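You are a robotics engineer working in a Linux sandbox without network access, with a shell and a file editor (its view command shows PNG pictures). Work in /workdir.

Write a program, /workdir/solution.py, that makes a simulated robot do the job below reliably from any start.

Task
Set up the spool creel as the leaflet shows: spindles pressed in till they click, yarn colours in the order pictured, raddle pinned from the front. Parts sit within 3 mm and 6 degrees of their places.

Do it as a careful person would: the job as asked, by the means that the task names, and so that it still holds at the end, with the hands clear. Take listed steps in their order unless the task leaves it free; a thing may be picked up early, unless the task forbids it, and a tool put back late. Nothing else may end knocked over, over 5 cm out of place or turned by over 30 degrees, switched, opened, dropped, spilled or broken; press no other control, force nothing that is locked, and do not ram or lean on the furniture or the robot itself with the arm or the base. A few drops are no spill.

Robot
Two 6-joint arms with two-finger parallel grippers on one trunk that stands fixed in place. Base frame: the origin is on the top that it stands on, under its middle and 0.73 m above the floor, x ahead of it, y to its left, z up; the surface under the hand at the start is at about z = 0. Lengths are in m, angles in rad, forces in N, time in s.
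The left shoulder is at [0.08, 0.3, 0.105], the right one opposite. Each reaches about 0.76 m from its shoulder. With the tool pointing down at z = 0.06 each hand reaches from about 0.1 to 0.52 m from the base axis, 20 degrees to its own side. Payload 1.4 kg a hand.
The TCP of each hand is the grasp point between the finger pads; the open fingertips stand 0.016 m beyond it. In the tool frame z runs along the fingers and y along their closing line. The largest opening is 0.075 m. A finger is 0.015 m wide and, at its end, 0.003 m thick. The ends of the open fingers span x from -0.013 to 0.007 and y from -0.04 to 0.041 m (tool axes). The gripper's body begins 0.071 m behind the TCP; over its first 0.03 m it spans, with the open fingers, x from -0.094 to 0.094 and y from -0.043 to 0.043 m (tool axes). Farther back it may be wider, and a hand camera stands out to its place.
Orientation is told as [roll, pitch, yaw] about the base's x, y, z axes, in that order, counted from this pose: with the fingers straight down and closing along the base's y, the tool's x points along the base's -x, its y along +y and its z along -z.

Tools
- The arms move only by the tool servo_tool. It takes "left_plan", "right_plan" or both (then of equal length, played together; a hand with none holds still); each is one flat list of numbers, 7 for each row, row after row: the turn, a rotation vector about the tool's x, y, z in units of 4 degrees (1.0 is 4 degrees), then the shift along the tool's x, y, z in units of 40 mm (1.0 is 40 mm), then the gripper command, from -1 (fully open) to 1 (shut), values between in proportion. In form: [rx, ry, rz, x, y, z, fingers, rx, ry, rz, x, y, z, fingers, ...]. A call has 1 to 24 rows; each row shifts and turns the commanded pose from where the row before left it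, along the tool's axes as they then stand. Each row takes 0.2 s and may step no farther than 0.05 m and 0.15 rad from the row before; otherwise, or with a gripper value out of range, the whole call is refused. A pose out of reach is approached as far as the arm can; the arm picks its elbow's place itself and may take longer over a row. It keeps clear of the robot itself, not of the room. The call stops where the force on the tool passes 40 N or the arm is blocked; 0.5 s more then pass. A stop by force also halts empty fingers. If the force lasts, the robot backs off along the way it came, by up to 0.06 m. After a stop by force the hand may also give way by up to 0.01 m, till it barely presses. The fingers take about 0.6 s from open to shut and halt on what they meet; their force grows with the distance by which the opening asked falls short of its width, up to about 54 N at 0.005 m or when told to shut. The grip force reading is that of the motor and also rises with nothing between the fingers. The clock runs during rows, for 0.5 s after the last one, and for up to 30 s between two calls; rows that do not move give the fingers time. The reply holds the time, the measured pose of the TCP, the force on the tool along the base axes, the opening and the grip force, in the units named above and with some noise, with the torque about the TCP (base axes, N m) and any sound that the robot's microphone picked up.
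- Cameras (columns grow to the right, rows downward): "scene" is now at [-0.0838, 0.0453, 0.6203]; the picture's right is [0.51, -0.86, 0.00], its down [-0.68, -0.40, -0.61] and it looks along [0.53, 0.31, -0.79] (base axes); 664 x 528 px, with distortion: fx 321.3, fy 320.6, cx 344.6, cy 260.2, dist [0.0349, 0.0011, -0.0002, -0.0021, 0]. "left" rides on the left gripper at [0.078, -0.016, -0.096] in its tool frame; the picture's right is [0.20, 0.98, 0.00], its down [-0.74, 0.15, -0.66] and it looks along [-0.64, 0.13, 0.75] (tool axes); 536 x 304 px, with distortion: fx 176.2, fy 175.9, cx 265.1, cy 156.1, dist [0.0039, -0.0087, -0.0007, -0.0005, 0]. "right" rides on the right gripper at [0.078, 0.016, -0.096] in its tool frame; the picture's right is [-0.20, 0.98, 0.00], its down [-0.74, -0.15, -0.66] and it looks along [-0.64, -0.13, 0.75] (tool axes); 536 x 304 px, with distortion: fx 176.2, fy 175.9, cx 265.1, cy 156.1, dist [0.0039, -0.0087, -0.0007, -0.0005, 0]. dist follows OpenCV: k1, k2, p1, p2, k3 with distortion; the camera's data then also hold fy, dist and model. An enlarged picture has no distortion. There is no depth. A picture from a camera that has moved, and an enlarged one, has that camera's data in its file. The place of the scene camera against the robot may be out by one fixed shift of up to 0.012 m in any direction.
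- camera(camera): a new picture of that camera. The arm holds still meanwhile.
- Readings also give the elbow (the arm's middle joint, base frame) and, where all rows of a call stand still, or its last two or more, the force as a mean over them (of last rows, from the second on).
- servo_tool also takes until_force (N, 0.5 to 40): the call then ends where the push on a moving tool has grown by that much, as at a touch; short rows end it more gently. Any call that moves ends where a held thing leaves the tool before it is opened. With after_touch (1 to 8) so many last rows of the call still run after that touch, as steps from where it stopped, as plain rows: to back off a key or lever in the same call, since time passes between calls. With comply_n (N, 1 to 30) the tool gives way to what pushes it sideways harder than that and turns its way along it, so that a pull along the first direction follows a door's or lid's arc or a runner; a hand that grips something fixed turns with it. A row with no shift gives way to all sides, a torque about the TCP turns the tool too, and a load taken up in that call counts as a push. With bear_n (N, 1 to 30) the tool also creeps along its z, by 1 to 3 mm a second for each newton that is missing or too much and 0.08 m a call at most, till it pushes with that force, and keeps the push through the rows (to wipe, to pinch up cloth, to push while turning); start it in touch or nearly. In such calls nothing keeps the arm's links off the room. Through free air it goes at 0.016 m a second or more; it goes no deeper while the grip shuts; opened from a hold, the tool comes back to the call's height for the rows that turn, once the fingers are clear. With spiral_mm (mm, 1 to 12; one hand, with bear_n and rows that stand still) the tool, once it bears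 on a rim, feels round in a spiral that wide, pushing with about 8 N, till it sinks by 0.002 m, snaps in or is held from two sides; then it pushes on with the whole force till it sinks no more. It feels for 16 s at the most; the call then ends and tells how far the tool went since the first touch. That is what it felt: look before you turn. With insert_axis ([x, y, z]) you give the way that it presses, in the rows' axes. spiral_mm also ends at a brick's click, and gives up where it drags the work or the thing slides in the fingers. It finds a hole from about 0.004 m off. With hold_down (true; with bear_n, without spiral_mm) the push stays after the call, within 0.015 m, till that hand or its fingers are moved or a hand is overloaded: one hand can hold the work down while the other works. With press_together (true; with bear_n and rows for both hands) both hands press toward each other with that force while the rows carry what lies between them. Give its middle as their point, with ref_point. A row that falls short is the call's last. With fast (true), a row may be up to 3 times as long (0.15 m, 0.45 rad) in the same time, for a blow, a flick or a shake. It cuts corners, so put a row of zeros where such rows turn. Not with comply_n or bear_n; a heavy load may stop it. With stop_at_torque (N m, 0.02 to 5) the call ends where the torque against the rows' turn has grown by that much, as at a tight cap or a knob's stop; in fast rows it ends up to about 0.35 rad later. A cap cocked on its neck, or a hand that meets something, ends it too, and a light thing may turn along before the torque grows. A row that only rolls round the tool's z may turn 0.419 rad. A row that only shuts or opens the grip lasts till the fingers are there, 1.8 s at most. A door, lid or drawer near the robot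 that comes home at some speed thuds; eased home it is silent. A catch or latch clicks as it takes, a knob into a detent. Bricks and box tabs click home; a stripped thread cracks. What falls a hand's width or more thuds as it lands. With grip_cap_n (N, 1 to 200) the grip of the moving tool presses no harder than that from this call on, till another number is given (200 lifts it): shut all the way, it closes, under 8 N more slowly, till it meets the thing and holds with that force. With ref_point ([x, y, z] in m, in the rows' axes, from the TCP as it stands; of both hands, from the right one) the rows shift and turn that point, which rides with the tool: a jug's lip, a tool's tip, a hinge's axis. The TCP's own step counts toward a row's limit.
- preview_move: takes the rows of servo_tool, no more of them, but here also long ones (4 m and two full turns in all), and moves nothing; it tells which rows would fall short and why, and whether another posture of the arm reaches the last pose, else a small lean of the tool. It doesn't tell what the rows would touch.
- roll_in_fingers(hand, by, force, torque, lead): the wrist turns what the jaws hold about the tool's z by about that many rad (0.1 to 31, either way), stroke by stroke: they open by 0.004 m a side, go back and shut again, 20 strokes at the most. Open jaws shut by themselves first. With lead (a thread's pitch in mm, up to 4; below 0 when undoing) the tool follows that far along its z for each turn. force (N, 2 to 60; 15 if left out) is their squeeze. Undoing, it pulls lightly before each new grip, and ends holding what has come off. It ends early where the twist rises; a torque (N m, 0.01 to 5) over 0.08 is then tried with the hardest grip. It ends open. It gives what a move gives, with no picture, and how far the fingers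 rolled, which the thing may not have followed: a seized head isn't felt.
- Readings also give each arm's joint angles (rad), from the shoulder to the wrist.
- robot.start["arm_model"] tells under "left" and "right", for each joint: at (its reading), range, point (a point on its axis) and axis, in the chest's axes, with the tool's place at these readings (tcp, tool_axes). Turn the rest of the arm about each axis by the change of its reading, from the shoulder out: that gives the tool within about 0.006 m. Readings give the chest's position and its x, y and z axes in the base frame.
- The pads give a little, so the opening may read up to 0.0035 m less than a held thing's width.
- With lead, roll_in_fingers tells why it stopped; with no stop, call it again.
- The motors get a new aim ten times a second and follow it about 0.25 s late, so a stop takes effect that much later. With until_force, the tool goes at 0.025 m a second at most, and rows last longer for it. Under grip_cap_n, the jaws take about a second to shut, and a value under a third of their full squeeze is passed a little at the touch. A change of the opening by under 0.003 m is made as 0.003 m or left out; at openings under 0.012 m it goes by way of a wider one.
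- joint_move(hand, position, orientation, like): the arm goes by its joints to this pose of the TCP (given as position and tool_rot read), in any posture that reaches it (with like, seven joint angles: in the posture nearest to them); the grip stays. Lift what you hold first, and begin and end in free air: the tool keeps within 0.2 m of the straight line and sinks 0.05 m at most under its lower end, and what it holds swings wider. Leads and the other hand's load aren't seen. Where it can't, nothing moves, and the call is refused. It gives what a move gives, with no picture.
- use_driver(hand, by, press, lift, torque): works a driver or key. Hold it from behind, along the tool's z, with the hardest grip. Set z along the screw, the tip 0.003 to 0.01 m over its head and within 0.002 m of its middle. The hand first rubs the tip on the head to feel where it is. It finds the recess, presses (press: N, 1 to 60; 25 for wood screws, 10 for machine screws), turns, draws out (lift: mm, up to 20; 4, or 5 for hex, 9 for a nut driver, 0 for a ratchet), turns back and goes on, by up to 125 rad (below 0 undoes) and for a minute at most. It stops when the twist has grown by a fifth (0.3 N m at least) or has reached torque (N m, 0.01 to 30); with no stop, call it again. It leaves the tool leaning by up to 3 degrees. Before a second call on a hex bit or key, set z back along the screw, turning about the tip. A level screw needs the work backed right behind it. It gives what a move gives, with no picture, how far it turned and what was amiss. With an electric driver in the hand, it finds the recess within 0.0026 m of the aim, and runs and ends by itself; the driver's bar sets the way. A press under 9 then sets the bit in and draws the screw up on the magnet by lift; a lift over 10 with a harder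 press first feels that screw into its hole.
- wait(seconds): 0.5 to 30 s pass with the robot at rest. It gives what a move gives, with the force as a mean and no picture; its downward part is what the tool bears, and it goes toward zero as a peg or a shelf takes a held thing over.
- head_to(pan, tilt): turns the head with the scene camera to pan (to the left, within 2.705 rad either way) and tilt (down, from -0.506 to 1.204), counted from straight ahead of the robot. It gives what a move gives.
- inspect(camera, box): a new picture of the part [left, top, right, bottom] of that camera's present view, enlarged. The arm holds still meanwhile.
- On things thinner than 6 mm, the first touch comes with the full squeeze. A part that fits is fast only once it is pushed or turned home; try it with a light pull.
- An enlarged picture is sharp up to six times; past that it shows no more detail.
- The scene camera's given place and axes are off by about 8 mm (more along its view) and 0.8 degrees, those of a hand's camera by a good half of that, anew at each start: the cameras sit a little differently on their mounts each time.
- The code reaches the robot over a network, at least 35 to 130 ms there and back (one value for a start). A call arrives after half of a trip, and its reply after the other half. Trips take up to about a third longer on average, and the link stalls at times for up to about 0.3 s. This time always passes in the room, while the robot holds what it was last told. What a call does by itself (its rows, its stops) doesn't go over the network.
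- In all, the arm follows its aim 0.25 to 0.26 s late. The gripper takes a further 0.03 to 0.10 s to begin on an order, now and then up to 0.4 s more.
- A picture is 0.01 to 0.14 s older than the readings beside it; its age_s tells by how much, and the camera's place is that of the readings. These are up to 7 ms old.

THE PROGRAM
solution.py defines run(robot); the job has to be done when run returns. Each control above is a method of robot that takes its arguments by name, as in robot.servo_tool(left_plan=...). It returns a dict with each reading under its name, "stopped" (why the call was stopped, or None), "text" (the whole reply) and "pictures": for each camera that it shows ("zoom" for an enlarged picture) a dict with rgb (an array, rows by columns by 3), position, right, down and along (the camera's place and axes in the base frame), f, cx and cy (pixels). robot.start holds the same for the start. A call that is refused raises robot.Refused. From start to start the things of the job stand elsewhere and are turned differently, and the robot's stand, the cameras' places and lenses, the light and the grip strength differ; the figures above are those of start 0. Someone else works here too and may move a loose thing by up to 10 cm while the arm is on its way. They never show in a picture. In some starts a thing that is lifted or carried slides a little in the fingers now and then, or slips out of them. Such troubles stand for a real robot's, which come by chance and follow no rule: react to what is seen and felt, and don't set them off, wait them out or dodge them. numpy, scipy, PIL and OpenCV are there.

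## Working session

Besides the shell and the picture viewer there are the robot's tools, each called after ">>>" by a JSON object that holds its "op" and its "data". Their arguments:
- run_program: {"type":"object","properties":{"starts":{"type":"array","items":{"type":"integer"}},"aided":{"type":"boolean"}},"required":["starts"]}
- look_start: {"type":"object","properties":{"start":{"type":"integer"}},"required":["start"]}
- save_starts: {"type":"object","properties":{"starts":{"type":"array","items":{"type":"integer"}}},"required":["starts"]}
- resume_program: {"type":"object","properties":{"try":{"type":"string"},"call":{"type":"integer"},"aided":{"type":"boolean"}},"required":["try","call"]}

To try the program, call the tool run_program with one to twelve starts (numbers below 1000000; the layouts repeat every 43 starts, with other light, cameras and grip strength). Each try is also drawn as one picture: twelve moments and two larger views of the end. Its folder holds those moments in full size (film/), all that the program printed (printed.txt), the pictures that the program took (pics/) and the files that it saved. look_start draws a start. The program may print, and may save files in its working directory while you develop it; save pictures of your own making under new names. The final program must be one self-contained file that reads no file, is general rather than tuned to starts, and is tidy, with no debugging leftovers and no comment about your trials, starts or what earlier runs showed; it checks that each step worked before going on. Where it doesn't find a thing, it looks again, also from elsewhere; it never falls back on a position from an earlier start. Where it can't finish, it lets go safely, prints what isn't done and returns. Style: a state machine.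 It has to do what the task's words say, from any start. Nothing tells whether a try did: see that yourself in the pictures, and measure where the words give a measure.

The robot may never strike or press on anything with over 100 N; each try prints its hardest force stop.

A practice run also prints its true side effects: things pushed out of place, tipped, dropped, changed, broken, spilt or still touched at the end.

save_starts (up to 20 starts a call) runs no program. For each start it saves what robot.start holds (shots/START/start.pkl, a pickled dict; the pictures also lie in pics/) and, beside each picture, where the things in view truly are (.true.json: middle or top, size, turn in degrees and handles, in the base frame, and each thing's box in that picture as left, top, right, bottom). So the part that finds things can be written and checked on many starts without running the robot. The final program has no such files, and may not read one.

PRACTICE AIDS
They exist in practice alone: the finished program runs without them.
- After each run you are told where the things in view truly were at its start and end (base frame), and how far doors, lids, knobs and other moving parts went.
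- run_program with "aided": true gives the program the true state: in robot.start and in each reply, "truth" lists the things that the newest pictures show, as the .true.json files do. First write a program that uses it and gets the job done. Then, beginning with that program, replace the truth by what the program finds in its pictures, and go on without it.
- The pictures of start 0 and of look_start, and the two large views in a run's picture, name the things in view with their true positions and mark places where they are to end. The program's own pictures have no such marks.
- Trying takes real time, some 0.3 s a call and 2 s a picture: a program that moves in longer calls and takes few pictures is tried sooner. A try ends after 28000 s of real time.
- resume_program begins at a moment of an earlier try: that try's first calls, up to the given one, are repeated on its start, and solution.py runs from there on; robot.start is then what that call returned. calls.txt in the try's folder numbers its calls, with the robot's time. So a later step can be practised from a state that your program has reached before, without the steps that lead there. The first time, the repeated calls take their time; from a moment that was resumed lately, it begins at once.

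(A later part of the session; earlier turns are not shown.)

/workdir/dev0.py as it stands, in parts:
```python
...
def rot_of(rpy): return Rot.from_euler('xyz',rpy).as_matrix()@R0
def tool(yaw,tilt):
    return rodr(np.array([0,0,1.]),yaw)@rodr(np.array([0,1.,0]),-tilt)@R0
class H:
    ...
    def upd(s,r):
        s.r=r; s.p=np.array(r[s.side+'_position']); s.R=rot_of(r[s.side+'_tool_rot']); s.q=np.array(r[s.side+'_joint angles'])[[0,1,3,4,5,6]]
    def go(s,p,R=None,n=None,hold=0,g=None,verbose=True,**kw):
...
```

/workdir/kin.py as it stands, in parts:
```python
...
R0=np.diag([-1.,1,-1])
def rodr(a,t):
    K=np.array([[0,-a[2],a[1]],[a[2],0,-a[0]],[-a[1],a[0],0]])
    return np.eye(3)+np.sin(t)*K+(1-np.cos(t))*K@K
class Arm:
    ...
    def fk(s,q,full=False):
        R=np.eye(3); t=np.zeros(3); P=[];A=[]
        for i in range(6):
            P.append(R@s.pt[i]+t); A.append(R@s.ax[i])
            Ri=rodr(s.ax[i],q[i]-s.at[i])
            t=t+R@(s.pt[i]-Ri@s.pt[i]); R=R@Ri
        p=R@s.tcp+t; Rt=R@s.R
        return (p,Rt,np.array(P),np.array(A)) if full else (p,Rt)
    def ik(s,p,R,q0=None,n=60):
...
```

View /workdir/view/a.png

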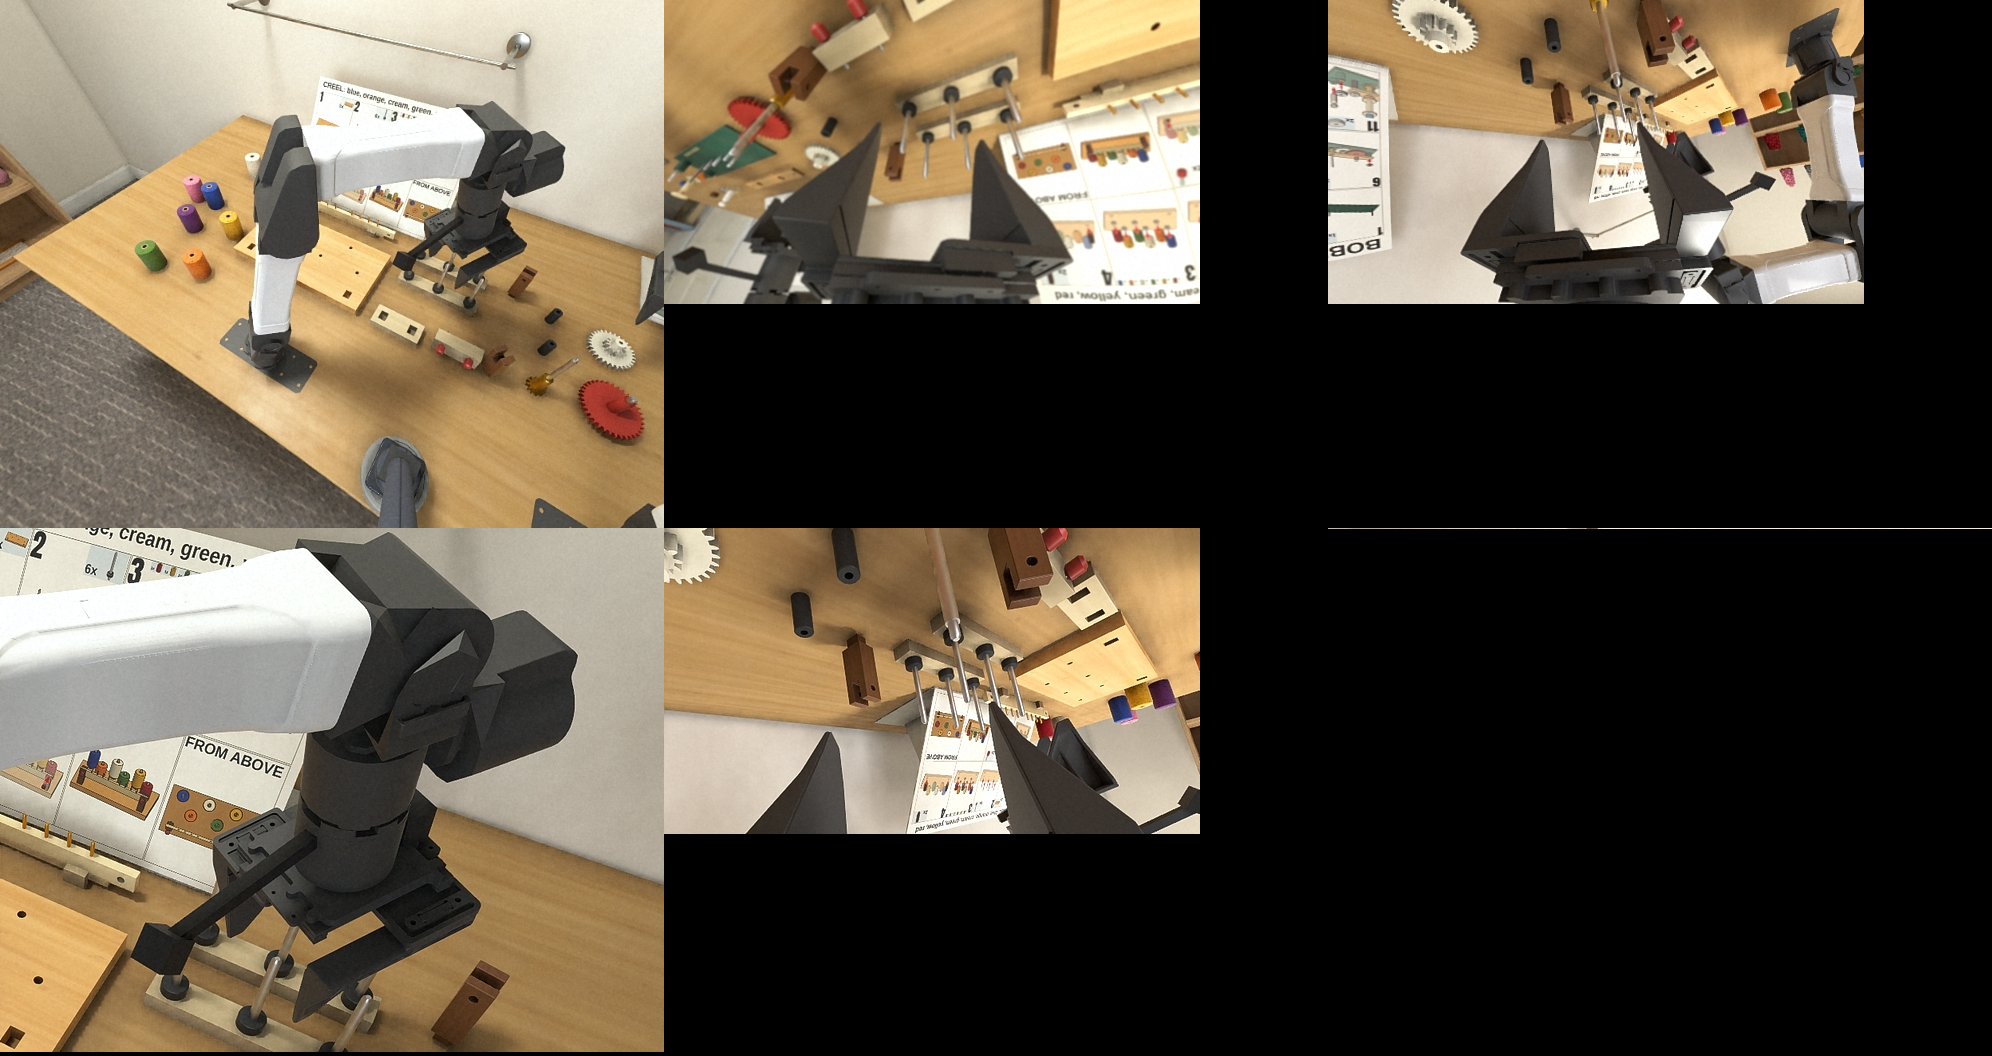

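```bash
cd /workdir; cat > tools.py <<'EOF'
import numpy as np, cv2, json, pickle, glob
from scipy.spatial.transform import Rotation as Rot
np.set_printoptions(precision=4,suppress=True,linewidth=170)
def load(path):
    d=json.load(open(path.replace('.png','.json'))); d['rgb']=cv2.imread(path)[:,:,::-1].copy()
    for k in ['position','right','down','along']: d[k]=np.array(d[k])
    return d
def Rm(d): return np.array([d['right'],d['down'],d['along']]).T
def ray(d,u,v): return Rm(d)@np.array([(u-d['cx'])/d['f'],(v-d['cy'])/d.get('fy',d['f']),1])
def onz(d,u,v,z):
    r=ray(d,u,v); return d['position']+r*(z-d['position'][2])/r[2]
def sheet(ims,cols,path,scale=1):
    h=max(i.shape[0] for i in ims); w=max(i.shape[1] for i in ims)
    rows=(len(ims)+cols-1)//cols; o=np.zeros((rows*h,cols*w,3),np.uint8)
    for k,i in enumerate(ims): o[k//cols*h:k//cols*h+i.shape[0],k%cols*w:k%cols*w+i.shape[1]]=i
    if scale!=1: o=cv2.resize(o,None,fx=scale,fy=scale,interpolation=cv2.INTER_AREA if scale<1 else cv2.INTER_CUBIC)
    cv2.imwrite(path,o[:,:,::-1])
EOF
python3 -c "
from tools import *
d=load('runs/007_start0/pics/009_zoom.png')
for z in [0.02,0.025]:
  print(z)
  for n,(u,v) in dict(c1=(191,82),c2=(567,247),c3=(449,432),h1=(213.5,122),h2=(220,194),h3=(319,170),h4=(332,247),h5=(433,221),h6=(454,304),s1=(104,216),s2=(421,377)).items(): print(n,onz(d,u,v,z))
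print(onz(d,448,447,0))
d=load('runs/007_start0/pics/010_zoom.png')
for n,(u,v,z) in dict(t1=(862,94,.11),t2=(961,139,.11),t3=(1068,184,.11),t4=(900,33,.11),t5=(995,71,.11),t6=(1097,110,.11)).items(): print(n,onz(d,u-664,v,z))
"
```

```text
0.02
c1 [0.3823 0.5328 0.02  ]
c2 [0.3837 0.1949 0.02  ]
c3 [0.2107 0.1939 0.02  ]
h1 [0.355  0.4892 0.02  ]
h2 [0.297 0.439 0.02 ]
h3 [0.3549 0.3892 0.02  ]
h4 [0.2976 0.3395 0.02  ]
h5 [0.3556 0.2896 0.02  ]
h6 [0.2986 0.2399 0.02  ]
s1 [0.2363 0.4991 0.02  ]
s2 [0.2365 0.2296 0.02  ]
0.025
c1 [0.3784 0.5288 0.025 ]
c2 [0.3798 0.1937 0.025 ]
c3 [0.2082 0.1926 0.025 ]
h1 [0.3513 0.4855 0.025 ]
h2 [0.2939 0.4358 0.025 ]
h3 [0.3513 0.3863 0.025 ]
h4 [0.2944 0.3371 0.025 ]
h5 [0.3519 0.2875 0.025 ]
h6 [0.2954 0.2382 0.025 ]
s1 [0.2337 0.4953 0.025 ]
s2 [0.2339 0.2281 0.025 ]
[0.2106 0.194  0.    ]
t1 [0.352  0.1349 0.11  ]
t2 [0.3498 0.0653 0.11  ]
t3 [ 0.3503 -0.0039  0.11  ]
t4 [0.4171 0.1339 0.11  ]
t5 [0.4171 0.0653 0.11  ]
t6 [ 0.4186 -0.0034  0.11  ]
```

```bash
cd /workdir; df -h . | tail -1; cat > dev1.py <<'EOF'
def jgo(h,q,hold=0):
    q0,_=h.arm.ik(h.cp,h.cR,h.q)
    poses=[h.arm.fk(q0+(q-q0)*t) for t in np.linspace(0,1,61)]
    d=sum(np.linalg.norm(a[0]-b[0]) for a,b in zip(poses,poses[1:])); an=sum(Rot.from_matrix(a[1].T@b[1]).magnitude() for a,b in zip(poses,poses[1:]))
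    n=int(max(2,np.ceil(d/0.035),np.ceil(an/0.11)))
    poses=[h.arm.fk(q0+(q-q0)*t) for t in np.linspace(0,1,n+1)[1:]]
    while poses:
        part,poses=poses[:22],poses[22:]
        p,R=h.p,h.R; rows=[]
        for pp,RR in part:
            rows+=list(Rot.from_matrix(R.T@RR).as_rotvec()/np.radians(4))+list(R.T@(pp-p)/0.04)+[h.g]; p,R=pp,RR
        r=h.robot.servo_tool(**{h.side+'_plan':[float(x) for x in rows]}); h.upd(r); h.cp,h.cR=h.p,h.R
        if r['stopped']: print('stopped',r['stopped'])
def box_for(h,pts,pad=8):
    c=h.robot.start['pictures'][h.side]; p0=np.array(h.robot.start[h.side+'_position']); Rs=rot_of(h.robot.start[h.side+'_tool_rot'])
    Rc=h.R@Rs.T@np.array([c['right'],c['down'],c['along']]).T; pc=h.p+h.R@Rs.T@(c['position']-p0)
    X=(np.array(pts)-pc)@Rc; u=X[:,0]/X[:,2]*c['f']+c['cx']; v=X[:,1]/X[:,2]*c['f']+c['cy']
    H_,W_=c['rgb'].shape[:2]
    return [int(max(0,u.min()-pad)),int(max(0,v.min()-pad)),int(min(W_,u.max()+pad)),int(min(H_,v.max()+pad))]
EOF
cat kin.py dev0.py dev1.py > solution.py; cat >> solution.py <<'EOF'
def run(robot):
    rng=np.random.default_rng(1)
    T=robot.start['truth']; T=T['things'] if isinstance(T,dict) else T
    sp=[t['centre'] for t in T if t['name']=='spool spindle']; bx=min(s[0] for s in sp)-0.363+0.305; by=max(s[1] for s in sp)+0.23
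    print(bx,by)
    A={'left':H(robot,'left'),'right':H(robot,'right')}; log=[]
    park=np.array([-1.2,-0.5,1.7,0.9,1.57,0]) 
    for s,h in A.items():
        h.go(h.p+[-0.03,0,0.08],tool(0,0.35),verbose=False); jgo(h,np.array([0,-0.3,1.6,1.0,1.57,0])); jgo(h,park)
    robot.head_to(pan=float(np.arctan2(by,0.38)),tilt=1.0)
    sc=robot.camera(camera='scene')['pictures']['scene']; log.append(('scene',None,sc))
    Rc=np.array([sc['right'],sc['down'],sc['along']]).T
    for dx,dy,w in [(0,0,110),(0,0.11,55),(0,-0.11,55),(0.09,-0.3,55),(-0.06,-0.3,55),(0.15,0.1,55),(0.15,-0.1,55),(0.3,0,110),(0,-0.6,130),(0.1,-0.8,130)]:
        X=(np.array([bx+dx,by+dy,0.03])-sc['position'])@Rc; u=X[0]/X[2]*sc['f']+sc['cx']; v=X[1]/X[2]*sc['f']+sc['cy']
        try: log.append(('scene',None,robot.inspect(camera='scene',box=[int(max(0,u-w)),int(max(0,v-w*.8)),int(min(664,u+w)),int(min(528,v+w*.8))])['pictures']['zoom']))
        except robot.Refused as e: print(e)
    holes=[[bx+x,by+y,0.02] for x in(-0.08,0.08) for y in (-0.16,0.16)]
    for s,h in A.items():
        sy=0.3 if s=='left' else -0.3
        jgo(h,np.array([0,-0.3,1.6,1.0,1.57,0]))
        q,e=h.arm.ik(np.array([bx-0.03,by,0.22]),tool(np.arctan2(by-sy,bx-0.06),0.45)); jgo(h,q)
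        k=0
        while k<26:
            p=np.array([bx+rng.uniform(-0.09,0.07),by+rng.uniform(-0.12,0.14),rng.uniform(0.12,0.24)])
            az=np.arctan2(p[1]-sy,p[0]-0.06)
            R=tool(az+rng.uniform(-.6,.6),rng.uniform(0,0.7))@rodr(np.array([0,0,1.]),rng.uniform(-0.9,0.9))
            qq,e=h.arm.ik(p,R)
            if e>1e-3 or np.min(np.minimum(qq-h.arm.rng[:,0],h.arm.rng[:,1]-qq))<0.08 or (p+R@[0.078,0,-0.096])[2]<0.15: continue
            jgo(h,qq); k+=1
            h.upd(robot.wait(seconds=0.5))
            try: log.append((s,h.r,robot.inspect(camera=s,box=box_for(h,holes))['pictures']['zoom']))
            except robot.Refused as e: print(e)
        jgo(h,q); jgo(h,np.array([0,-0.3,1.6,1.0,1.57,0])); jgo(h,park)
    pickle.dump((robot.start,bx,by,log),open('log.pkl','wb'))
EOF
```

```text
/dev/vda        252G  1.6G   80G   2% /
```

>>> {"op": "run_program", "data": {"starts": [35,15,25], "aided": true}}

```text
start 35: the program ran to its end; ended at 232 s after 184 calls; force stops 0; side effects: none; picture: runs/009_start35/film.png
truly, at the start (base frame, m): blue warp spool middle [0.324, 0.394, 0.034], turned -89.0 degrees; orange warp spool middle [0.155, 0.217, 0.034], turned -112.0 degrees; cream warp spool middle [0.424, 0.405, 0.034], turned -79.0 degrees; green warp spool middle [0.143, 0.427, 0.034], turned -80.0 degrees; yellow warp spool middle [0.271, 0.299, 0.034], turned 144.0 degrees; red warp spool middle [0.447, 0.295, 0.034], turned -70.0 degrees; forked post middle [0.535, -0.214, 0.043], turned 70.0 degrees; forked post middle [0.184, -0.201, 0.043], turned 30.0 degrees; raddle middle [0.458, 0.06, 0.027], turned -90.0 degrees; locking pin middle [0.246, -0.293, 0.028], turned -90.0 degrees; locking pin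 middle [0.246, -0.347, 0.028], turned -90.0 degrees; spool spindle middle [0.363, -0.17, 0.057], turned -90.0 degrees; spool spindle middle [0.363, -0.24, 0.057], turned -90.0 degrees; spool spindle middle [0.363, -0.31, 0.057], turned -90.0 degrees; spool spindle middle [0.433, -0.17, 0.057], turned -90.0 degrees; spool spindle middle [0.433, -0.24, 0.057], turned -90.0 degrees
truly, at the end (base frame, m): blue warp spool middle [0.324, 0.394, 0.034], turned -89.0 degrees; orange warp spool middle [0.155, 0.217, 0.034], turned -112.0 degrees; cream warp spool middle [0.424, 0.405, 0.034], turned -79.0 degrees; yellow warp spool middle [0.271, 0.299, 0.034], turned 144.0 degrees; red warp spool middle [0.447, 0.295, 0.034], turned -70.0 degrees; forked post middle [0.535, -0.214, 0.043], turned 70.0 degrees; forked post middle [0.184, -0.201, 0.043], turned 30.0 degrees; raddle middle [0.458, 0.06, 0.027], turned -90.0 degrees; locking pin middle [0.246, -0.293, 0.028], turned -90.0 degrees; locking pin middle [0.246, -0.347, 0.028], turned -90.0 degrees; spool spindle middle [0.363, -0.17, 0.057], turned -90.0 degrees; spool spindle middle [0.363, -0.24, 0.057], turned -90.0 degrees; spool spindle middle [0.363, -0.31, 0.057], turned -90.0 degrees; spool spindle middle [0.433, -0.17, 0.057], turned -90.0 degrees; spool spindle middle [0.433, -0.24, 0.057], turned -90.0 degrees; spool spindle middle [0.433, -0.31, 0.057], turned -90.0 degrees
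0.305 0.06

start 15: the program ran to its end; ended at 226 s after 184 calls; force stops 0; side effects: none; picture: runs/009_start15/film.png
truly, at the start (base frame, m): blue warp spool middle [0.328, 0.436, 0.034], turned -33.0 degrees; cream warp spool middle [0.51, 0.432, 0.034], turned -72.0 degrees; green warp spool middle [0.233, 0.513, 0.034], turned -112.0 degrees; yellow warp spool middle [0.236, 0.355, 0.034], turned -110.0 degrees; red warp spool middle [0.409, 0.357, 0.034], turned -75.0 degrees; forked post middle [0.318, -0.083, 0.012], turned 116.0 degrees; forked post middle [0.32, -0.298, 0.043], turned -88.0 degrees; raddle middle [0.458, 0.11, 0.027], turned -90.0 degrees; locking pin middle [0.246, -0.243, 0.028], turned -90.0 degrees; locking pin middle [0.246, -0.297, 0.028], turned -90.0 degrees; spool spindle middle [0.363, -0.12, 0.057], turned -90.0 degrees; spool spindle middle [0.363, -0.19, 0.057], turned -90.0 degrees; spool spindle middle [0.363, -0.26, 0.057], turned -90.0 degrees; spool spindle middle [0.433, -0.12, 0.057], turned -90.0 degrees; spool spindle middle [0.433, -0.19, 0.057], turned -90.0 degrees; spool spindle middle [0.433, -0.26, 0.057], turned -90.0 degrees
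truly, at the end (base frame, m): blue warp spool middle [0.328, 0.436, 0.034], turned -33.0 degrees; orange warp spool middle [0.159, 0.353, 0.034], turned -91.0 degrees; cream warp spool middle [0.51, 0.432, 0.034], turned -72.0 degrees; green warp spool middle [0.233, 0.513, 0.034], turned -112.0 degrees; yellow warp spool middle [0.236, 0.355, 0.034], turned -110.0 degrees; red warp spool middle [0.409, 0.357, 0.034], turned -75.0 degrees; forked post middle [0.318, -0.083, 0.012], turned 116.0 degrees; forked post middle [0.32, -0.298, 0.043], turned -88.0 degrees; raddle middle [0.458, 0.11, 0.027], turned -90.0 degrees; locking pin middle [0.246, -0.243, 0.028], turned -90.0 degrees; locking pin middle [0.246, -0.297, 0.028], turned -90.0 degrees; spool spindle middle [0.363, -0.12, 0.057], turned -90.0 degrees; spool spindle middle [0.363, -0.19, 0.057], turned -90.0 degrees; spool spindle middle [0.363, -0.26, 0.057], turned -90.0 degrees; spool spindle middle [0.433, -0.12, 0.057], turned -90.0 degrees; spool spindle middle [0.433, -0.19, 0.057], turned -90.0 degrees
0.305 0.11000000000000001

start 25: the program ran to its end; ended at 223 s after 184 calls; force stops 0; side effects: none; picture: runs/009_start25/film.png
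truly, at the start (base frame, m): blue warp spool middle [0.32, 0.425, 0.034], turned -114.0 degrees; orange warp spool middle [0.19, 0.336, 0.034], turned -61.0 degrees; cream warp spool middle [0.389, 0.418, 0.034], turned -87.0 degrees; green warp spool middle [0.159, 0.44, 0.034], turned -64.0 degrees; yellow warp spool middle [0.279, 0.357, 0.034], turned 83.0 degrees; red warp spool middle [0.411, 0.33, 0.034], turned 31.0 degrees; forked post middle [0.277, -0.351, 0.043], turned -66.0 degrees; forked post middle [0.484, -0.196, 0.043], turned 88.0 degrees; raddle middle [0.43, 0.075, 0.025], turned -91.0 degrees; locking pin middle [0.246, -0.243, 0.028], turned -90.0 degrees; locking pin middle [0.246, -0.297, 0.028], turned -90.0 degrees; spool spindle middle [0.363, -0.12, 0.057], turned -90.0 degrees; spool spindle middle [0.363, -0.19, 0.057], turned -90.0 degrees; spool spindle middle [0.363, -0.26, 0.057], turned -90.0 degrees; spool spindle middle [0.433, -0.12, 0.057], turned -90.0 degrees; spool spindle middle [0.433, -0.19, 0.057], turned -90.0 degrees
truly, at the end (base frame, m): blue warp spool middle [0.32, 0.425, 0.034], turned -114.0 degrees; orange warp spool middle [0.19, 0.336, 0.034], turned -61.0 degrees; cream warp spool middle [0.389, 0.418, 0.034], turned -87.0 degrees; green warp spool middle [0.159, 0.44, 0.034], turned -64.0 degrees; yellow warp spool middle [0.279, 0.357, 0.034], turned 83.0 degrees; red warp spool middle [0.411, 0.33, 0.034], turned 31.0 degrees; forked post middle [0.277, -0.351, 0.043], turned -66.0 degrees; forked post middle [0.484, -0.196, 0.043], turned 88.0 degrees; raddle middle [0.43, 0.075, 0.025], turned -91.0 degrees; locking pin middle [0.246, -0.243, 0.028], turned -90.0 degrees; locking pin middle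 [0.246, -0.297, 0.028], turned -90.0 degrees; spool spindle middle [0.363, -0.12, 0.057], turned -90.0 degrees; spool spindle middle [0.363, -0.19, 0.057], turned -90.0 degrees; spool spindle middle [0.363, -0.26, 0.057], turned -90.0 degrees; spool spindle middle [0.433, -0.12, 0.057], turned -90.0 degrees; spool spindle middle [0.433, -0.19, 0.057], turned -90.0 degrees
0.305 0.11000000000000001
```

```bash
ls /workdir/runs
```

```text
002_start1
005_start0
006_start0
007_start0
008_start0
009_start15
009_start25
009_start35
```

```bash
cd /workdir; python3 -c "
from tools import *
for s in range(43):
    T={}
    for c in ['scene','left','right']:
        for t in json.load(open(f'shots/{s}/pics/000_{c}.true.json'))['things']:
            T[(t['name'],tuple(t['centre']))]=t
    for (n,c),t in T.items():
        if (t['tilt']!=0 and n!='locking pin') or (n=='locking pin' and t['tilt']!=93): print(s,n,c,t['yaw'],t['tilt'],t['foot_top_z'])
st,bx,by,log=pickle.load(open('runs/009_start15/log.pkl','rb'))
sheet([l[2]['rgb'] for l in log if l[0]=='scene'][:9],3,'view/a.png',0.9)
sheet([l[2]['rgb'] for l in log if l[0]!='scene'][::4][:12],4,'view/b.png',0.75)
"
```

```text
2 forked post (0.331, 0.01, 0.015) -65.0 90 [0.0, 0.03]
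15 forked post (0.318, -0.083, 0.012) 116.0 90 [0.0, 0.024]
36 forked post (0.141, 0.039, 0.012) 37.0 90 [0.0, 0.024]
```

View /workdir/view/a.png

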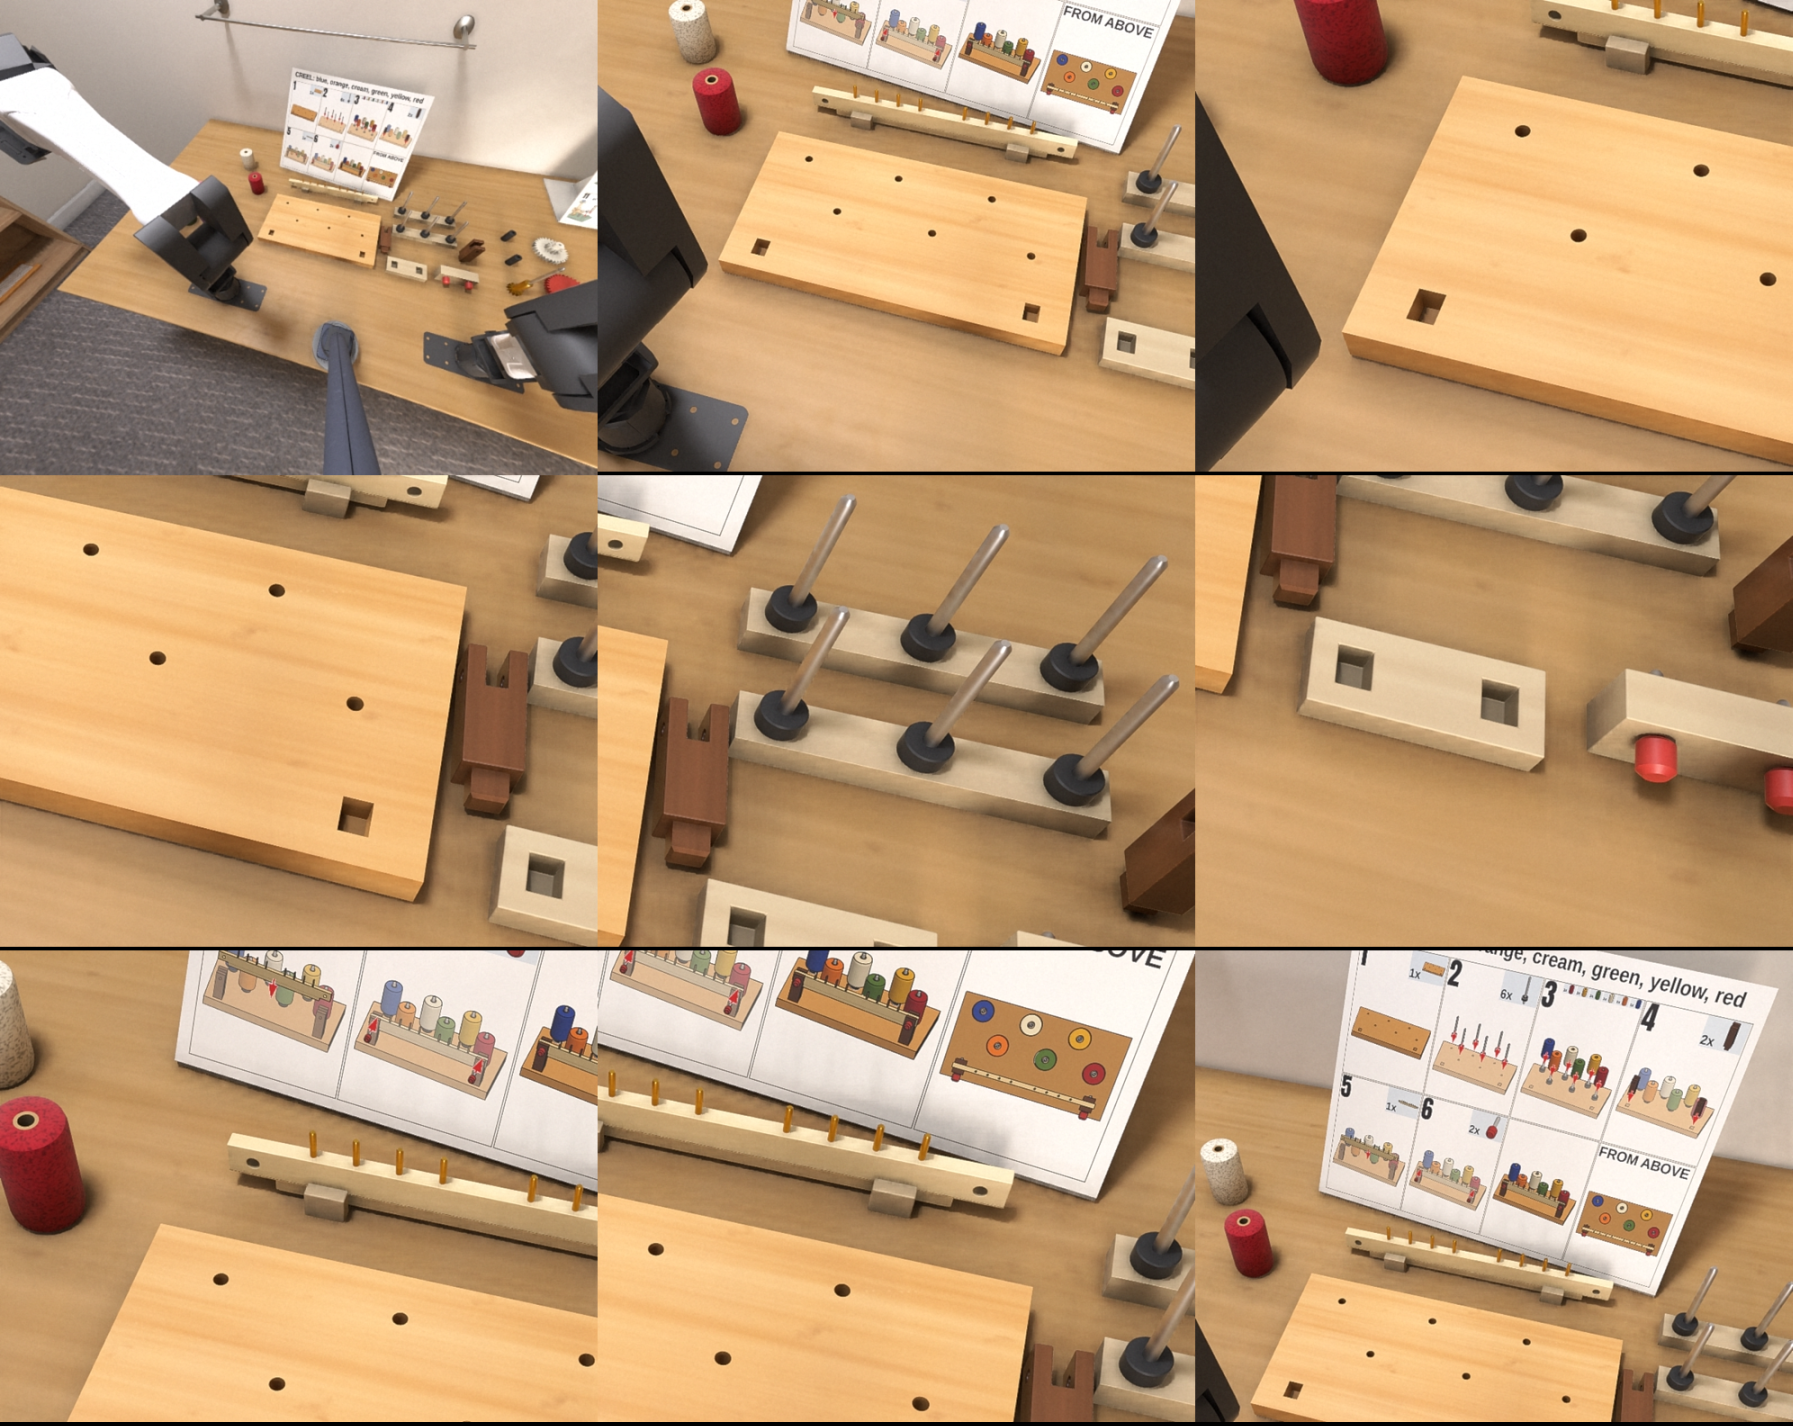

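View /workdir/view/b.png

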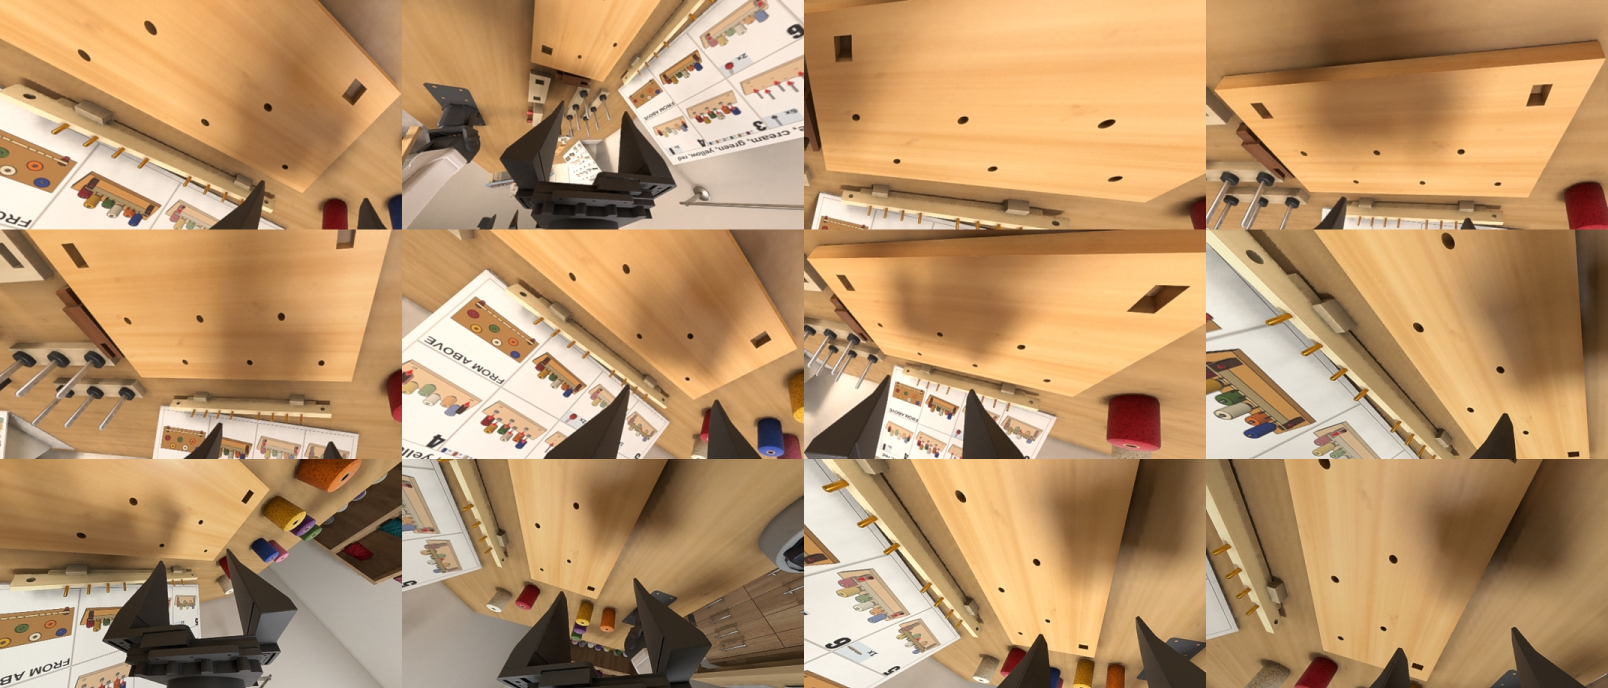

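```bash
cd /workdir; cat > cal0.py <<'EOF'
from tools import *
from kin import *
from scipy.optimize import least_squares
import itertools
B=np.array([[.055,.125],[-.003,.075],[.055,.025],[-.003,-.025],[.055,-.075],[-.003,-.125]])
def blobs(rgb):
    g=rgb.astype(np.float32); v=g[:,:,0]
    bg=cv2.morphologyEx(cv2.GaussianBlur(v,(0,0),1),cv2.MORPH_CLOSE,np.ones((41,41),np.uint8))
    rel=v/np.maximum(bg,1)
    n,lab,st,ce=cv2.connectedComponentsWithStats((rel<0.62).astype(np.uint8))
    out=[]
    for i in range(1,n):
        x,y,w,h,a=st[i]
        if a<5 or a>900 or x<2 or y<2 or x+w>v.shape[1]-2 or y+h>v.shape[0]-2: continue
        m=(lab==i).astype(np.uint8); d1=cv2.dilate(m,np.ones((5,5),np.uint8)); ring=(cv2.dilate(m,np.ones((9,9),np.uint8))-d1)>0
        c=g[ring]; 
        if c[:,0].std()/c[:,0].mean()>0.06 or c[:,2].mean()/c[:,0].mean()>0.68: continue
        b=c[:,0].mean(); dark=np.percentile(v[m>0],60)
        wgt=np.clip((b-v)/(b-dark),0,1)*d1; wgt[wgt<0.15]=0
        yy,xx=np.nonzero(wgt); ww=wgt[yy,xx]
        out.append([(xx*ww).sum()/ww.sum(),(yy*ww).sum()/ww.sum(),ww.sum()])
    return np.array(out).reshape(-1,3)
def proj(d,X,R=None,p=None):
    R=Rm(d) if R is None else R; p=d['position'] if p is None else p
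    Y=(X-p)@R; return np.c_[Y[:,0]/Y[:,2]*d['f']+d['cx'],Y[:,1]/Y[:,2]*d['f']+d['cy']]
def match(d,X):
    b=blobs(d['rgb']); best=None
    for i in range(len(X)):
        for j in range(len(b)):
            r1=X[i]-d['position']; r2=ray(d,*b[j,:2]); r1/=np.linalg.norm(r1); r2/=np.linalg.norm(r2)
            if np.arccos(r1@r2)>0.17: continue
            R=Rot.align_vectors([r1],[r2])[0].as_matrix()@Rm(d)
            D=np.linalg.norm(proj(d,X,R)[:,None]-b[None,:,:2],axis=2)/d['f']
            sc=np.minimum(D.min(1),0.06).sum()
            if best is None or sc<best[0]: best=(sc,D)
    if best is None: return [],np.zeros((0,2))
    D=best[1]; I=[i for i in range(len(X)) if D[i].min()<0.06]
    return I,b[D[I].argmin(1),:2]
if __name__=='__main__':
  data={}
  for s in [15,25,35]:
    st,bx,by,log=pickle.load(open(f'runs/009_start{s}/log.pkl','rb'))
    X=np.c_[B+[0.305,by],np.full(6,0.02)]
    for side,r,d in log:
        if side=='scene': continue
        I,uv=match(d,X)
        if len(I)<4: continue
        f=lambda x:(proj(d,X[I],Rot.from_rotvec(x[:3]).as_matrix()@Rm(d),d['position']+x[3:])-uv).ravel()
        o=least_squares(f,np.zeros(6)); rms=np.sqrt(np.mean(o.fun**2))
        if s==15: print(s,side,len(I),'rms %.2f'%rms,np.degrees(o.x[:3]).round(1),(o.x[3:]*1000).round(1),np.round(r[side+'_joint angles'],2)[[0,1,3,4,5,6]])
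        if rms<2: data.setdefault((s,side),[]).append((I,uv,{k:v for k,v in d.items() if k!='rgb'},r,o.x))
  pickle.dump(data,open('cal0.pkl','wb'))
EOF
python3 cal0.py
```

```text
15 left 4 rms 0.04 [-0.7 -0.3  0.1] [-14.1  -2.8  -0.5] [ 0.22 -0.16  1.9   1.22  1.68  0.63]
15 left 4 rms 0.05 [-0.4 -0.2  0.4] [-9.5  8.7 -5.2] [ 0.55  0.05  1.56  1.1   1.29 -0.63]
15 left 6 rms 0.06 [-0.4 -0.3  0.3] [-14.3   1.7  -1.9] [ 0.45 -0.06  1.75  1.34  1.55  0.08]
15 left 4 rms 0.01 [-0.1 -0.2  0.1] [-5.9  6.3 -3.7] [ 0.84 -0.42  1.98  1.17  1.38 -1.08]
15 left 4 rms 0.04 [-0.2 -0.5  0. ] [-13.4   5.5  -5.4] [ 0.84  0.19  1.24  1.35  1.59 -0.4 ]
15 left 6 rms 0.04 [ 0.3 -0.1  0.1] [-15.5   3.4  -7.7] [ 1.08 -0.03  1.53  1.11  1.86  0.49]
15 left 6 rms 0.04 [ 0.3 -0.3 -0.1] [-16.2   2.6  -7.4] [ 0.99 -0.01  1.61  0.97  1.73  0.61]
15 left 4 rms 0.01 [-0.4 -0.2  0. ] [-15.1   1.6  -2.5] [ 0.13 -0.15  1.72  1.1   1.34  0.11]
15 left 4 rms 0.01 [-0.2 -0.4  0.4] [-11.1   5.9  -3.7] [ 0.78  0.45  1.07  1.46  1.46 -0.43]
15 left 6 rms 0.04 [-0.2 -0.1 -0.1] [-15.9   2.4  -4.5] [ 0.72 -0.42  2.02  1.11  1.69  0.36]
15 left 5 rms 0.04 [-0.2 -0.1  0.4] [-14.3   1.2  -2. ] [0.36 0.09 1.37 1.3  1.48 0.3 ]
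15 left 6 rms 0.04 [-0.4 -0.4  0.1] [-15.3   1.6  -2.4] [ 0.31 -0.12  1.61  1.32  1.51  0.05]
15 left 4 rms 0.05 [-0.5 -0.2  0.2] [-14.2   4.2  -3.5] [ 0.47  0.07  1.43  1.25  1.74 -0.34]
15 left 5 rms 0.06 [-0.3 -0.5  0.5] [-14.3   1.3  -1.9] [0.51 0.18 1.59 1.23 1.58 0.55]
15 left 5 rms 0.04 [-0.5 -0.1  0. ] [-14.8  -3.4  -1. ] [ 0.35 -0.27  1.96  1.1   1.64  0.87]
15 left 5 rms 0.04 [-0.1 -0.1  0.5] [-11.4   6.1  -3.7] [ 0.97 -0.04  1.77  1.16  1.71 -0.32]
15 left 5 rms 0.04 [-0.4 -0.3  0.4] [-9.7  6.8 -3. ] [ 0.58 -0.08  1.67  1.27  1.56 -0.9 ]
15 left 6 rms 0.03 [-0.4 -0.5  0.1] [-15.1   2.3  -3.9] [ 0.17 -0.45  1.84  1.32  1.45 -0.05]
15 left 5 rms 0.04 [-0.1 -0.3 -0.1] [-14.4   3.7  -6. ] [ 0.61 -0.43  2.28  0.63  1.5   0.32]
15 right 6 rms 0.03 [-3.2  2.  -1.1] [-3.  -6.3 -5.6] [1.11 0.12 1.5  0.99 1.64 0.3 ]
15 right 5 rms 0.04 [-3.1  1.8 -1.1] [-1.4 -3.4 -5.1] [1.03 0.22 1.52 1.08 1.54 0.69]
15 right 4 rms 0.01 [-3.6  0.9 -1.5] [-3.3 -8.3 -3.1] [ 1.18  0.6   1.01  1.36  1.54 -0.49]
15 right 6 rms 0.03 [-3.4  1.5 -1.2] [-6.  -8.6 -6.2] [ 1.08  0.15  1.37  1.22  1.54 -0.93]
15 right 5 rms 0.04 [-2.9  2.5 -1. ] [-7.9 -7.4 -4.4] [ 0.78  0.26  1.53  0.9   1.29 -0.83]
15 right 4 rms 0.02 [-3.8  0.9 -1.5] [ -3.5 -11.2  -5.9] [ 1.2   0.45  1.12  1.28  1.45 -1.13]
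15 right 5 rms 0.06 [-3.2  2.3 -0.8] [-3.9 -5.  -4.1] [0.95 0.71 0.93 1.02 1.34 0.32]
15 right 5 rms 0.01 [-3.3  2.2 -1.1] [-6.5 -5.7 -3.1] [ 0.89  0.48  1.09  1.18  1.32 -0.38]
15 right 6 rms 0.03 [-3.1  1.2 -1.2] [-2.6 -9.3 -7.2] [ 1.3  -0.09  1.95  0.71  1.96 -0.35]
15 right 6 rms 0.05 [-3.3  1.7 -1. ] [-4.5 -5.2 -3.2] [1.08 0.39 1.13 1.28 1.57 0.04]
15 right 4 rms 0.03 [-3.8  1.  -1.5] [ -3.2 -10.5  -5.5] [ 1.22  0.54  1.    1.26  1.54 -0.89]
15 right 5 rms 0.01 [-2.5  3.1 -0.9] [-7.1 -3.9 -3.5] [ 0.71  0.26  1.24  1.06  1.29 -0.11]
15 right 5 rms 0.04 [-2.4  2.4 -0.7] [-0.7 -5.3 -8.9] [0.94 0.38 1.37 0.73 1.7  1.01]
15 right 4 rms 0.02 [-3.7  1.5 -1.4] [ -4.7 -10.3  -8.6] [ 1.16  0.03  1.45  1.05  1.46 -0.98]
15 right 5 rms 0.02 [-3.7  1.2 -1.3] [ -3.6 -10.8  -5.2] [ 1.22  0.35  1.38  1.02  1.56 -0.69]
15 right 4 rms 0.04 [-3.3  1.8 -1.4] [-0.4 -3.4 -4.5] [1.04 0.3  1.35 1.25 1.53 0.56]
15 right 4 rms 0.01 [-3.8  0.9 -1.5] [ -3.4 -10.3  -5.6] [ 1.21  0.42  1.22  1.25  1.51 -0.98]
15 right 6 rms 0.04 [-3.1  2.  -0.9] [-4.8 -4.7 -5.2] [1.06 0.4  1.04 1.24 1.68 0.27]
15 right 5 rms 0.04 [-3.5  1.6 -1.4] [-3.4 -6.1 -5. ] [1.16 0.48 1.   1.24 1.61 0.09]
15 right 4 rms 0.04 [-2.5  2.1 -0.6] [-2.9 -5.  -9.7] [1.02 0.52 1.18 0.88 1.86 0.87]
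15 right 6 rms 0.02 [-2.8  1.6 -1.3] [ 0.4 -2.3 -6.1] [0.95 0.36 1.36 1.34 1.61 1.03]
15 right 6 rms 0.03 [-3.1  1.9 -1.5] [-5.5 -6.9 -3.7] [ 0.98  0.36  1.18  1.27  1.57 -0.51]
```

```bash
cd /workdir; cat > cal1.py <<'EOF'
from cal0 import *
data=pickle.load(open('cal0.pkl','rb'))
def rot_of(rpy): return Rot.from_euler('xyz',rpy).as_matrix()@R0
def gtorque(arm,q):
    p,R,P,A=arm.fk(q,True)
    cm=[(1,(P[1]+P[2])/2,1.3),(2,(P[2]+P[3])/2,1.0),(3,(P[3]+P[4])/2,0.45),(4,P[5],0.4),(5,p-R[:,2]*0.1,0.7)]
    return np.array([sum(np.cross(c-P[j],[0,0,-9.81*m])@A[j] for k,c,m in cm if k>=j) for j in range(6)])
for s in [15,25,35]:
  st,bx,by,log=pickle.load(open(f'runs/009_start{s}/log.pkl','rb'))
  arms={k:Arm(st,k) for k in ['left','right']}
  obs=[]
  for a,side in enumerate(['left','right']):
    for I,uv,d,r,x in data[(s,side)]:
        q=np.array(r[side+'_joint angles'])[[0,1,3,4,5,6]]; p=np.array(r[side+'_position']); R=rot_of(r[side+'_tool_rot'])
        pf,Rf=arms[side].fk(q)
        obs.append((a,side,I,uv,d,q,p,R,pf,Rf,gtorque(arms[side],q),x))
  print('fk vs reading mm',np.abs([o[8]-o[6] for o in obs]).max()*1000,'mount spread',np.std([o[7].T@(o[4]['position']-o[6]) for o in obs if o[0]==0],0)*1000)
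  for mode in ['off','off+sag','off+sag+gain']:
    N=6+6+6+6
    def cam(x,o):
        a,side,I,uv,d,q,p,R,pf,Rf,tg,_=o; y=x[a*N:a*N+N]
        pt,Rt=arms[side].fk(q+y[:6]+y[12:18]*tg+y[18:24]*(q-arms[side].at))
        dR=Rt@Rf.T; pc=pt+dR@(d['position']-pf)+Rt@y[9:12]; Rc=Rt@Rot.from_rotvec(y[6:9]).as_matrix()@Rt.T@dR@Rm(d)
        return Rc,pc
    sig=np.r_[np.tile(np.r_[[0.05]*6,[0.015]*3,[0.006]*3,[0.01 if 'sag' in mode else 1e-7]*6,[0.02 if 'gain' in mode else 1e-7]*6],2),0.02,0.003,0.003]
    def f(x):
        out=[]
        for o in obs:
            X=np.c_[B+[0.305,by],np.full(6,0.02)]+x[-3:]
            out.append(((proj(o[4],X[o[2]],*cam(x,o))-o[3])/o[4]['f']).ravel()/0.002)
        return np.r_[np.concatenate(out),x/sig]
    o_=least_squares(f,np.zeros(len(sig)),x_scale=sig); x=o_.x
    print(s,mode,'rms mrad',np.sqrt(np.mean(o_.fun[:-len(sig)]**2))*2,'board',x[-3:]*1000)
    if mode!='off':
      for a in range(2):
        y=x[a*N:a*N+N]; print('   off deg',np.degrees(y[:6]).round(2),'mount',np.degrees(y[6:9]).round(2),(y[9:12]*1000).round(1),'sag mrad/Nm',(y[12:18]*1000).round(1),'gain',y[18:24].round(3))
EOF
python3 cal1.py
```

```text
fk vs reading mm 0.8917681541023292 mount spread [0.2802 0.3217 0.1465]
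15 off rms mrad 4.682242897268006 board [ 1.7776 -2.1805  1.7816]
15 off+sag rms mrad 4.149335896302817 board [-0.078  -1.1494  2.4134]
   off deg [ 0.01 -1.28  2.29 -1.07 -1.11  0.53] mount [-0.46  0.23  0.42] [ 6.8 -0.1 -6.6] sag mrad/Nm [ 0.   1.8 -1.7  1.8 30.   8.1] gain [ 0. -0. -0.  0. -0. -0.]
   off deg [-0.57  1.56 -2.72  3.6   0.17  1.01] mount [-0.33  0.41  0.06] [ 0.1  1.4 -3.3] sag mrad/Nm [-0.  -0.4  6.6 -9.8  0.6 38.6] gain [-0. -0.  0. -0.  0.  0.]
15 off+sag+gain rms mrad 3.432926381612173 board [-3.0812  2.4252  1.0316]
   off deg [-0.92 -2.45  2.45 -2.23 -1.21  0.47] mount [-0.66  0.67  0.48] [  5.3  -0.7 -12.1] sag mrad/Nm [-0.   3.   5.5  8.6 27.9  3.9] gain [ 0.021  0.019  0.009  0.036  0.015 -0.003]
   off deg [ 0.55  1.14 -0.3   3.13 -0.13  1.08] mount [-0.08  0.35  0.11] [ 0.2  2.1 -1.2] sag mrad/Nm [ 0.   0.7 -1.5  7.1  8.3 40.2] gain [-0.013  0.001  0.007  0.004 -0.011  0.003]
fk vs reading mm 0.5934792186033377 mount spread [0.3185 0.3159 0.1299]
25 off rms mrad 3.298150336659646 board [ 0.5751 -4.8554  5.4086]
25 off+sag rms mrad 3.097295444988859 board [ 0.0485 -5.7207  7.0538]
   off deg [-1.23  0.61 -1.54  1.91 -2.82  3.03] mount [-0.99  0.11  0.06] [-6.6  0.7 -8.1] sag mrad/Nm [ 0.  -0.2  3.5 -4.6 -3.7 17.4] gain [-0. -0. -0.  0. -0. -0.]
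   off deg [ 0.87  0.06  1.58 -0.06  0.88 -4.44] mount [ 0.19 -0.23 -0.71] [-1.2  1.4  2.2] sag mrad/Nm [ 0.   0.3 -3.9 -3.5  9.6  4.2] gain [ 0. -0. -0.  0. -0. -0.]
25 off+sag+gain rms mrad 2.7710193990583623 board [ 1.3618 -6.2112  0.2002]
   off deg [-1.04  0.77  0.08  0.16 -2.74  2.99] mount [-0.8   0.25  0.02] [-7.1  1.4 -7.2] sag mrad/Nm [ 0.  -2.2  4.9 -0.9 -1.3 -2. ] gain [-0.005 -0.008 -0.016 -0.003 -0.    -0.005]
   off deg [ 0.46 -0.2   1.06 -1.05  0.6  -4.75] mount [ 0.23 -0.09 -0.67] [-2.1  1.4  8.8] sag mrad/Nm [-0.  -1.3  3.1  2.5  4.  -3.6] gain [ 0.002  0.009 -0.011 -0.002 -0.019 -0.001]
fk vs reading mm 0.6656871379751017 mount spread [0.2402 0.2814 0.2014]
35 off rms mrad 5.763609258167695 board [-1.4167  1.5578  5.0358]
35 off+sag rms mrad 4.824572591526938 board [-3.2467 -0.4557  5.2304]
   off deg [-1.5   1.65 -4.32  4.14 -2.45 -0.05] mount [0.07 0.18 0.64] [  3.4   2.6 -10.4] sag mrad/Nm [-0.   0.2 10.  -5.6  7.9 31.2] gain [-0.  0. -0. -0.  0. -0.]
   off deg [ 0.32 -3.46 12.73 -4.55 -3.16  0.58] mount [ 1.89 -0.05 -0.1 ] [-0.1  5.4 -4.5] sag mrad/Nm [ -0.    3.7 -26.5  29.5  23.5 -12.8] gain [ 0. -0. -0.  0. -0. -0.]
35 off+sag+gain rms mrad 3.6320824729656715 board [-0.6361 -6.3142  0.4063]
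   off deg [-0.24  3.26 -4.01  3.33 -2.48 -0.31] mount [0.08 0.15 0.25] [ 3.8  1.8 -6.2] sag mrad/Nm [  0.   -2.2   7.7   2.1  18.7 -21.8] gain [-0.022 -0.002 -0.006 -0.005 -0.01  -0.005]
   off deg [-2.07 -4.25  5.29 -3.28 -2.95  0.01] mount [0.9  0.26 0.17] [0.5 2.5 3.5] sag mrad/Nm [ 0.   2.1 -0.4  7.  13.7  5.9] gain [ 0.031  0.003 -0.016 -0.011 -0.005 -0.002]
```

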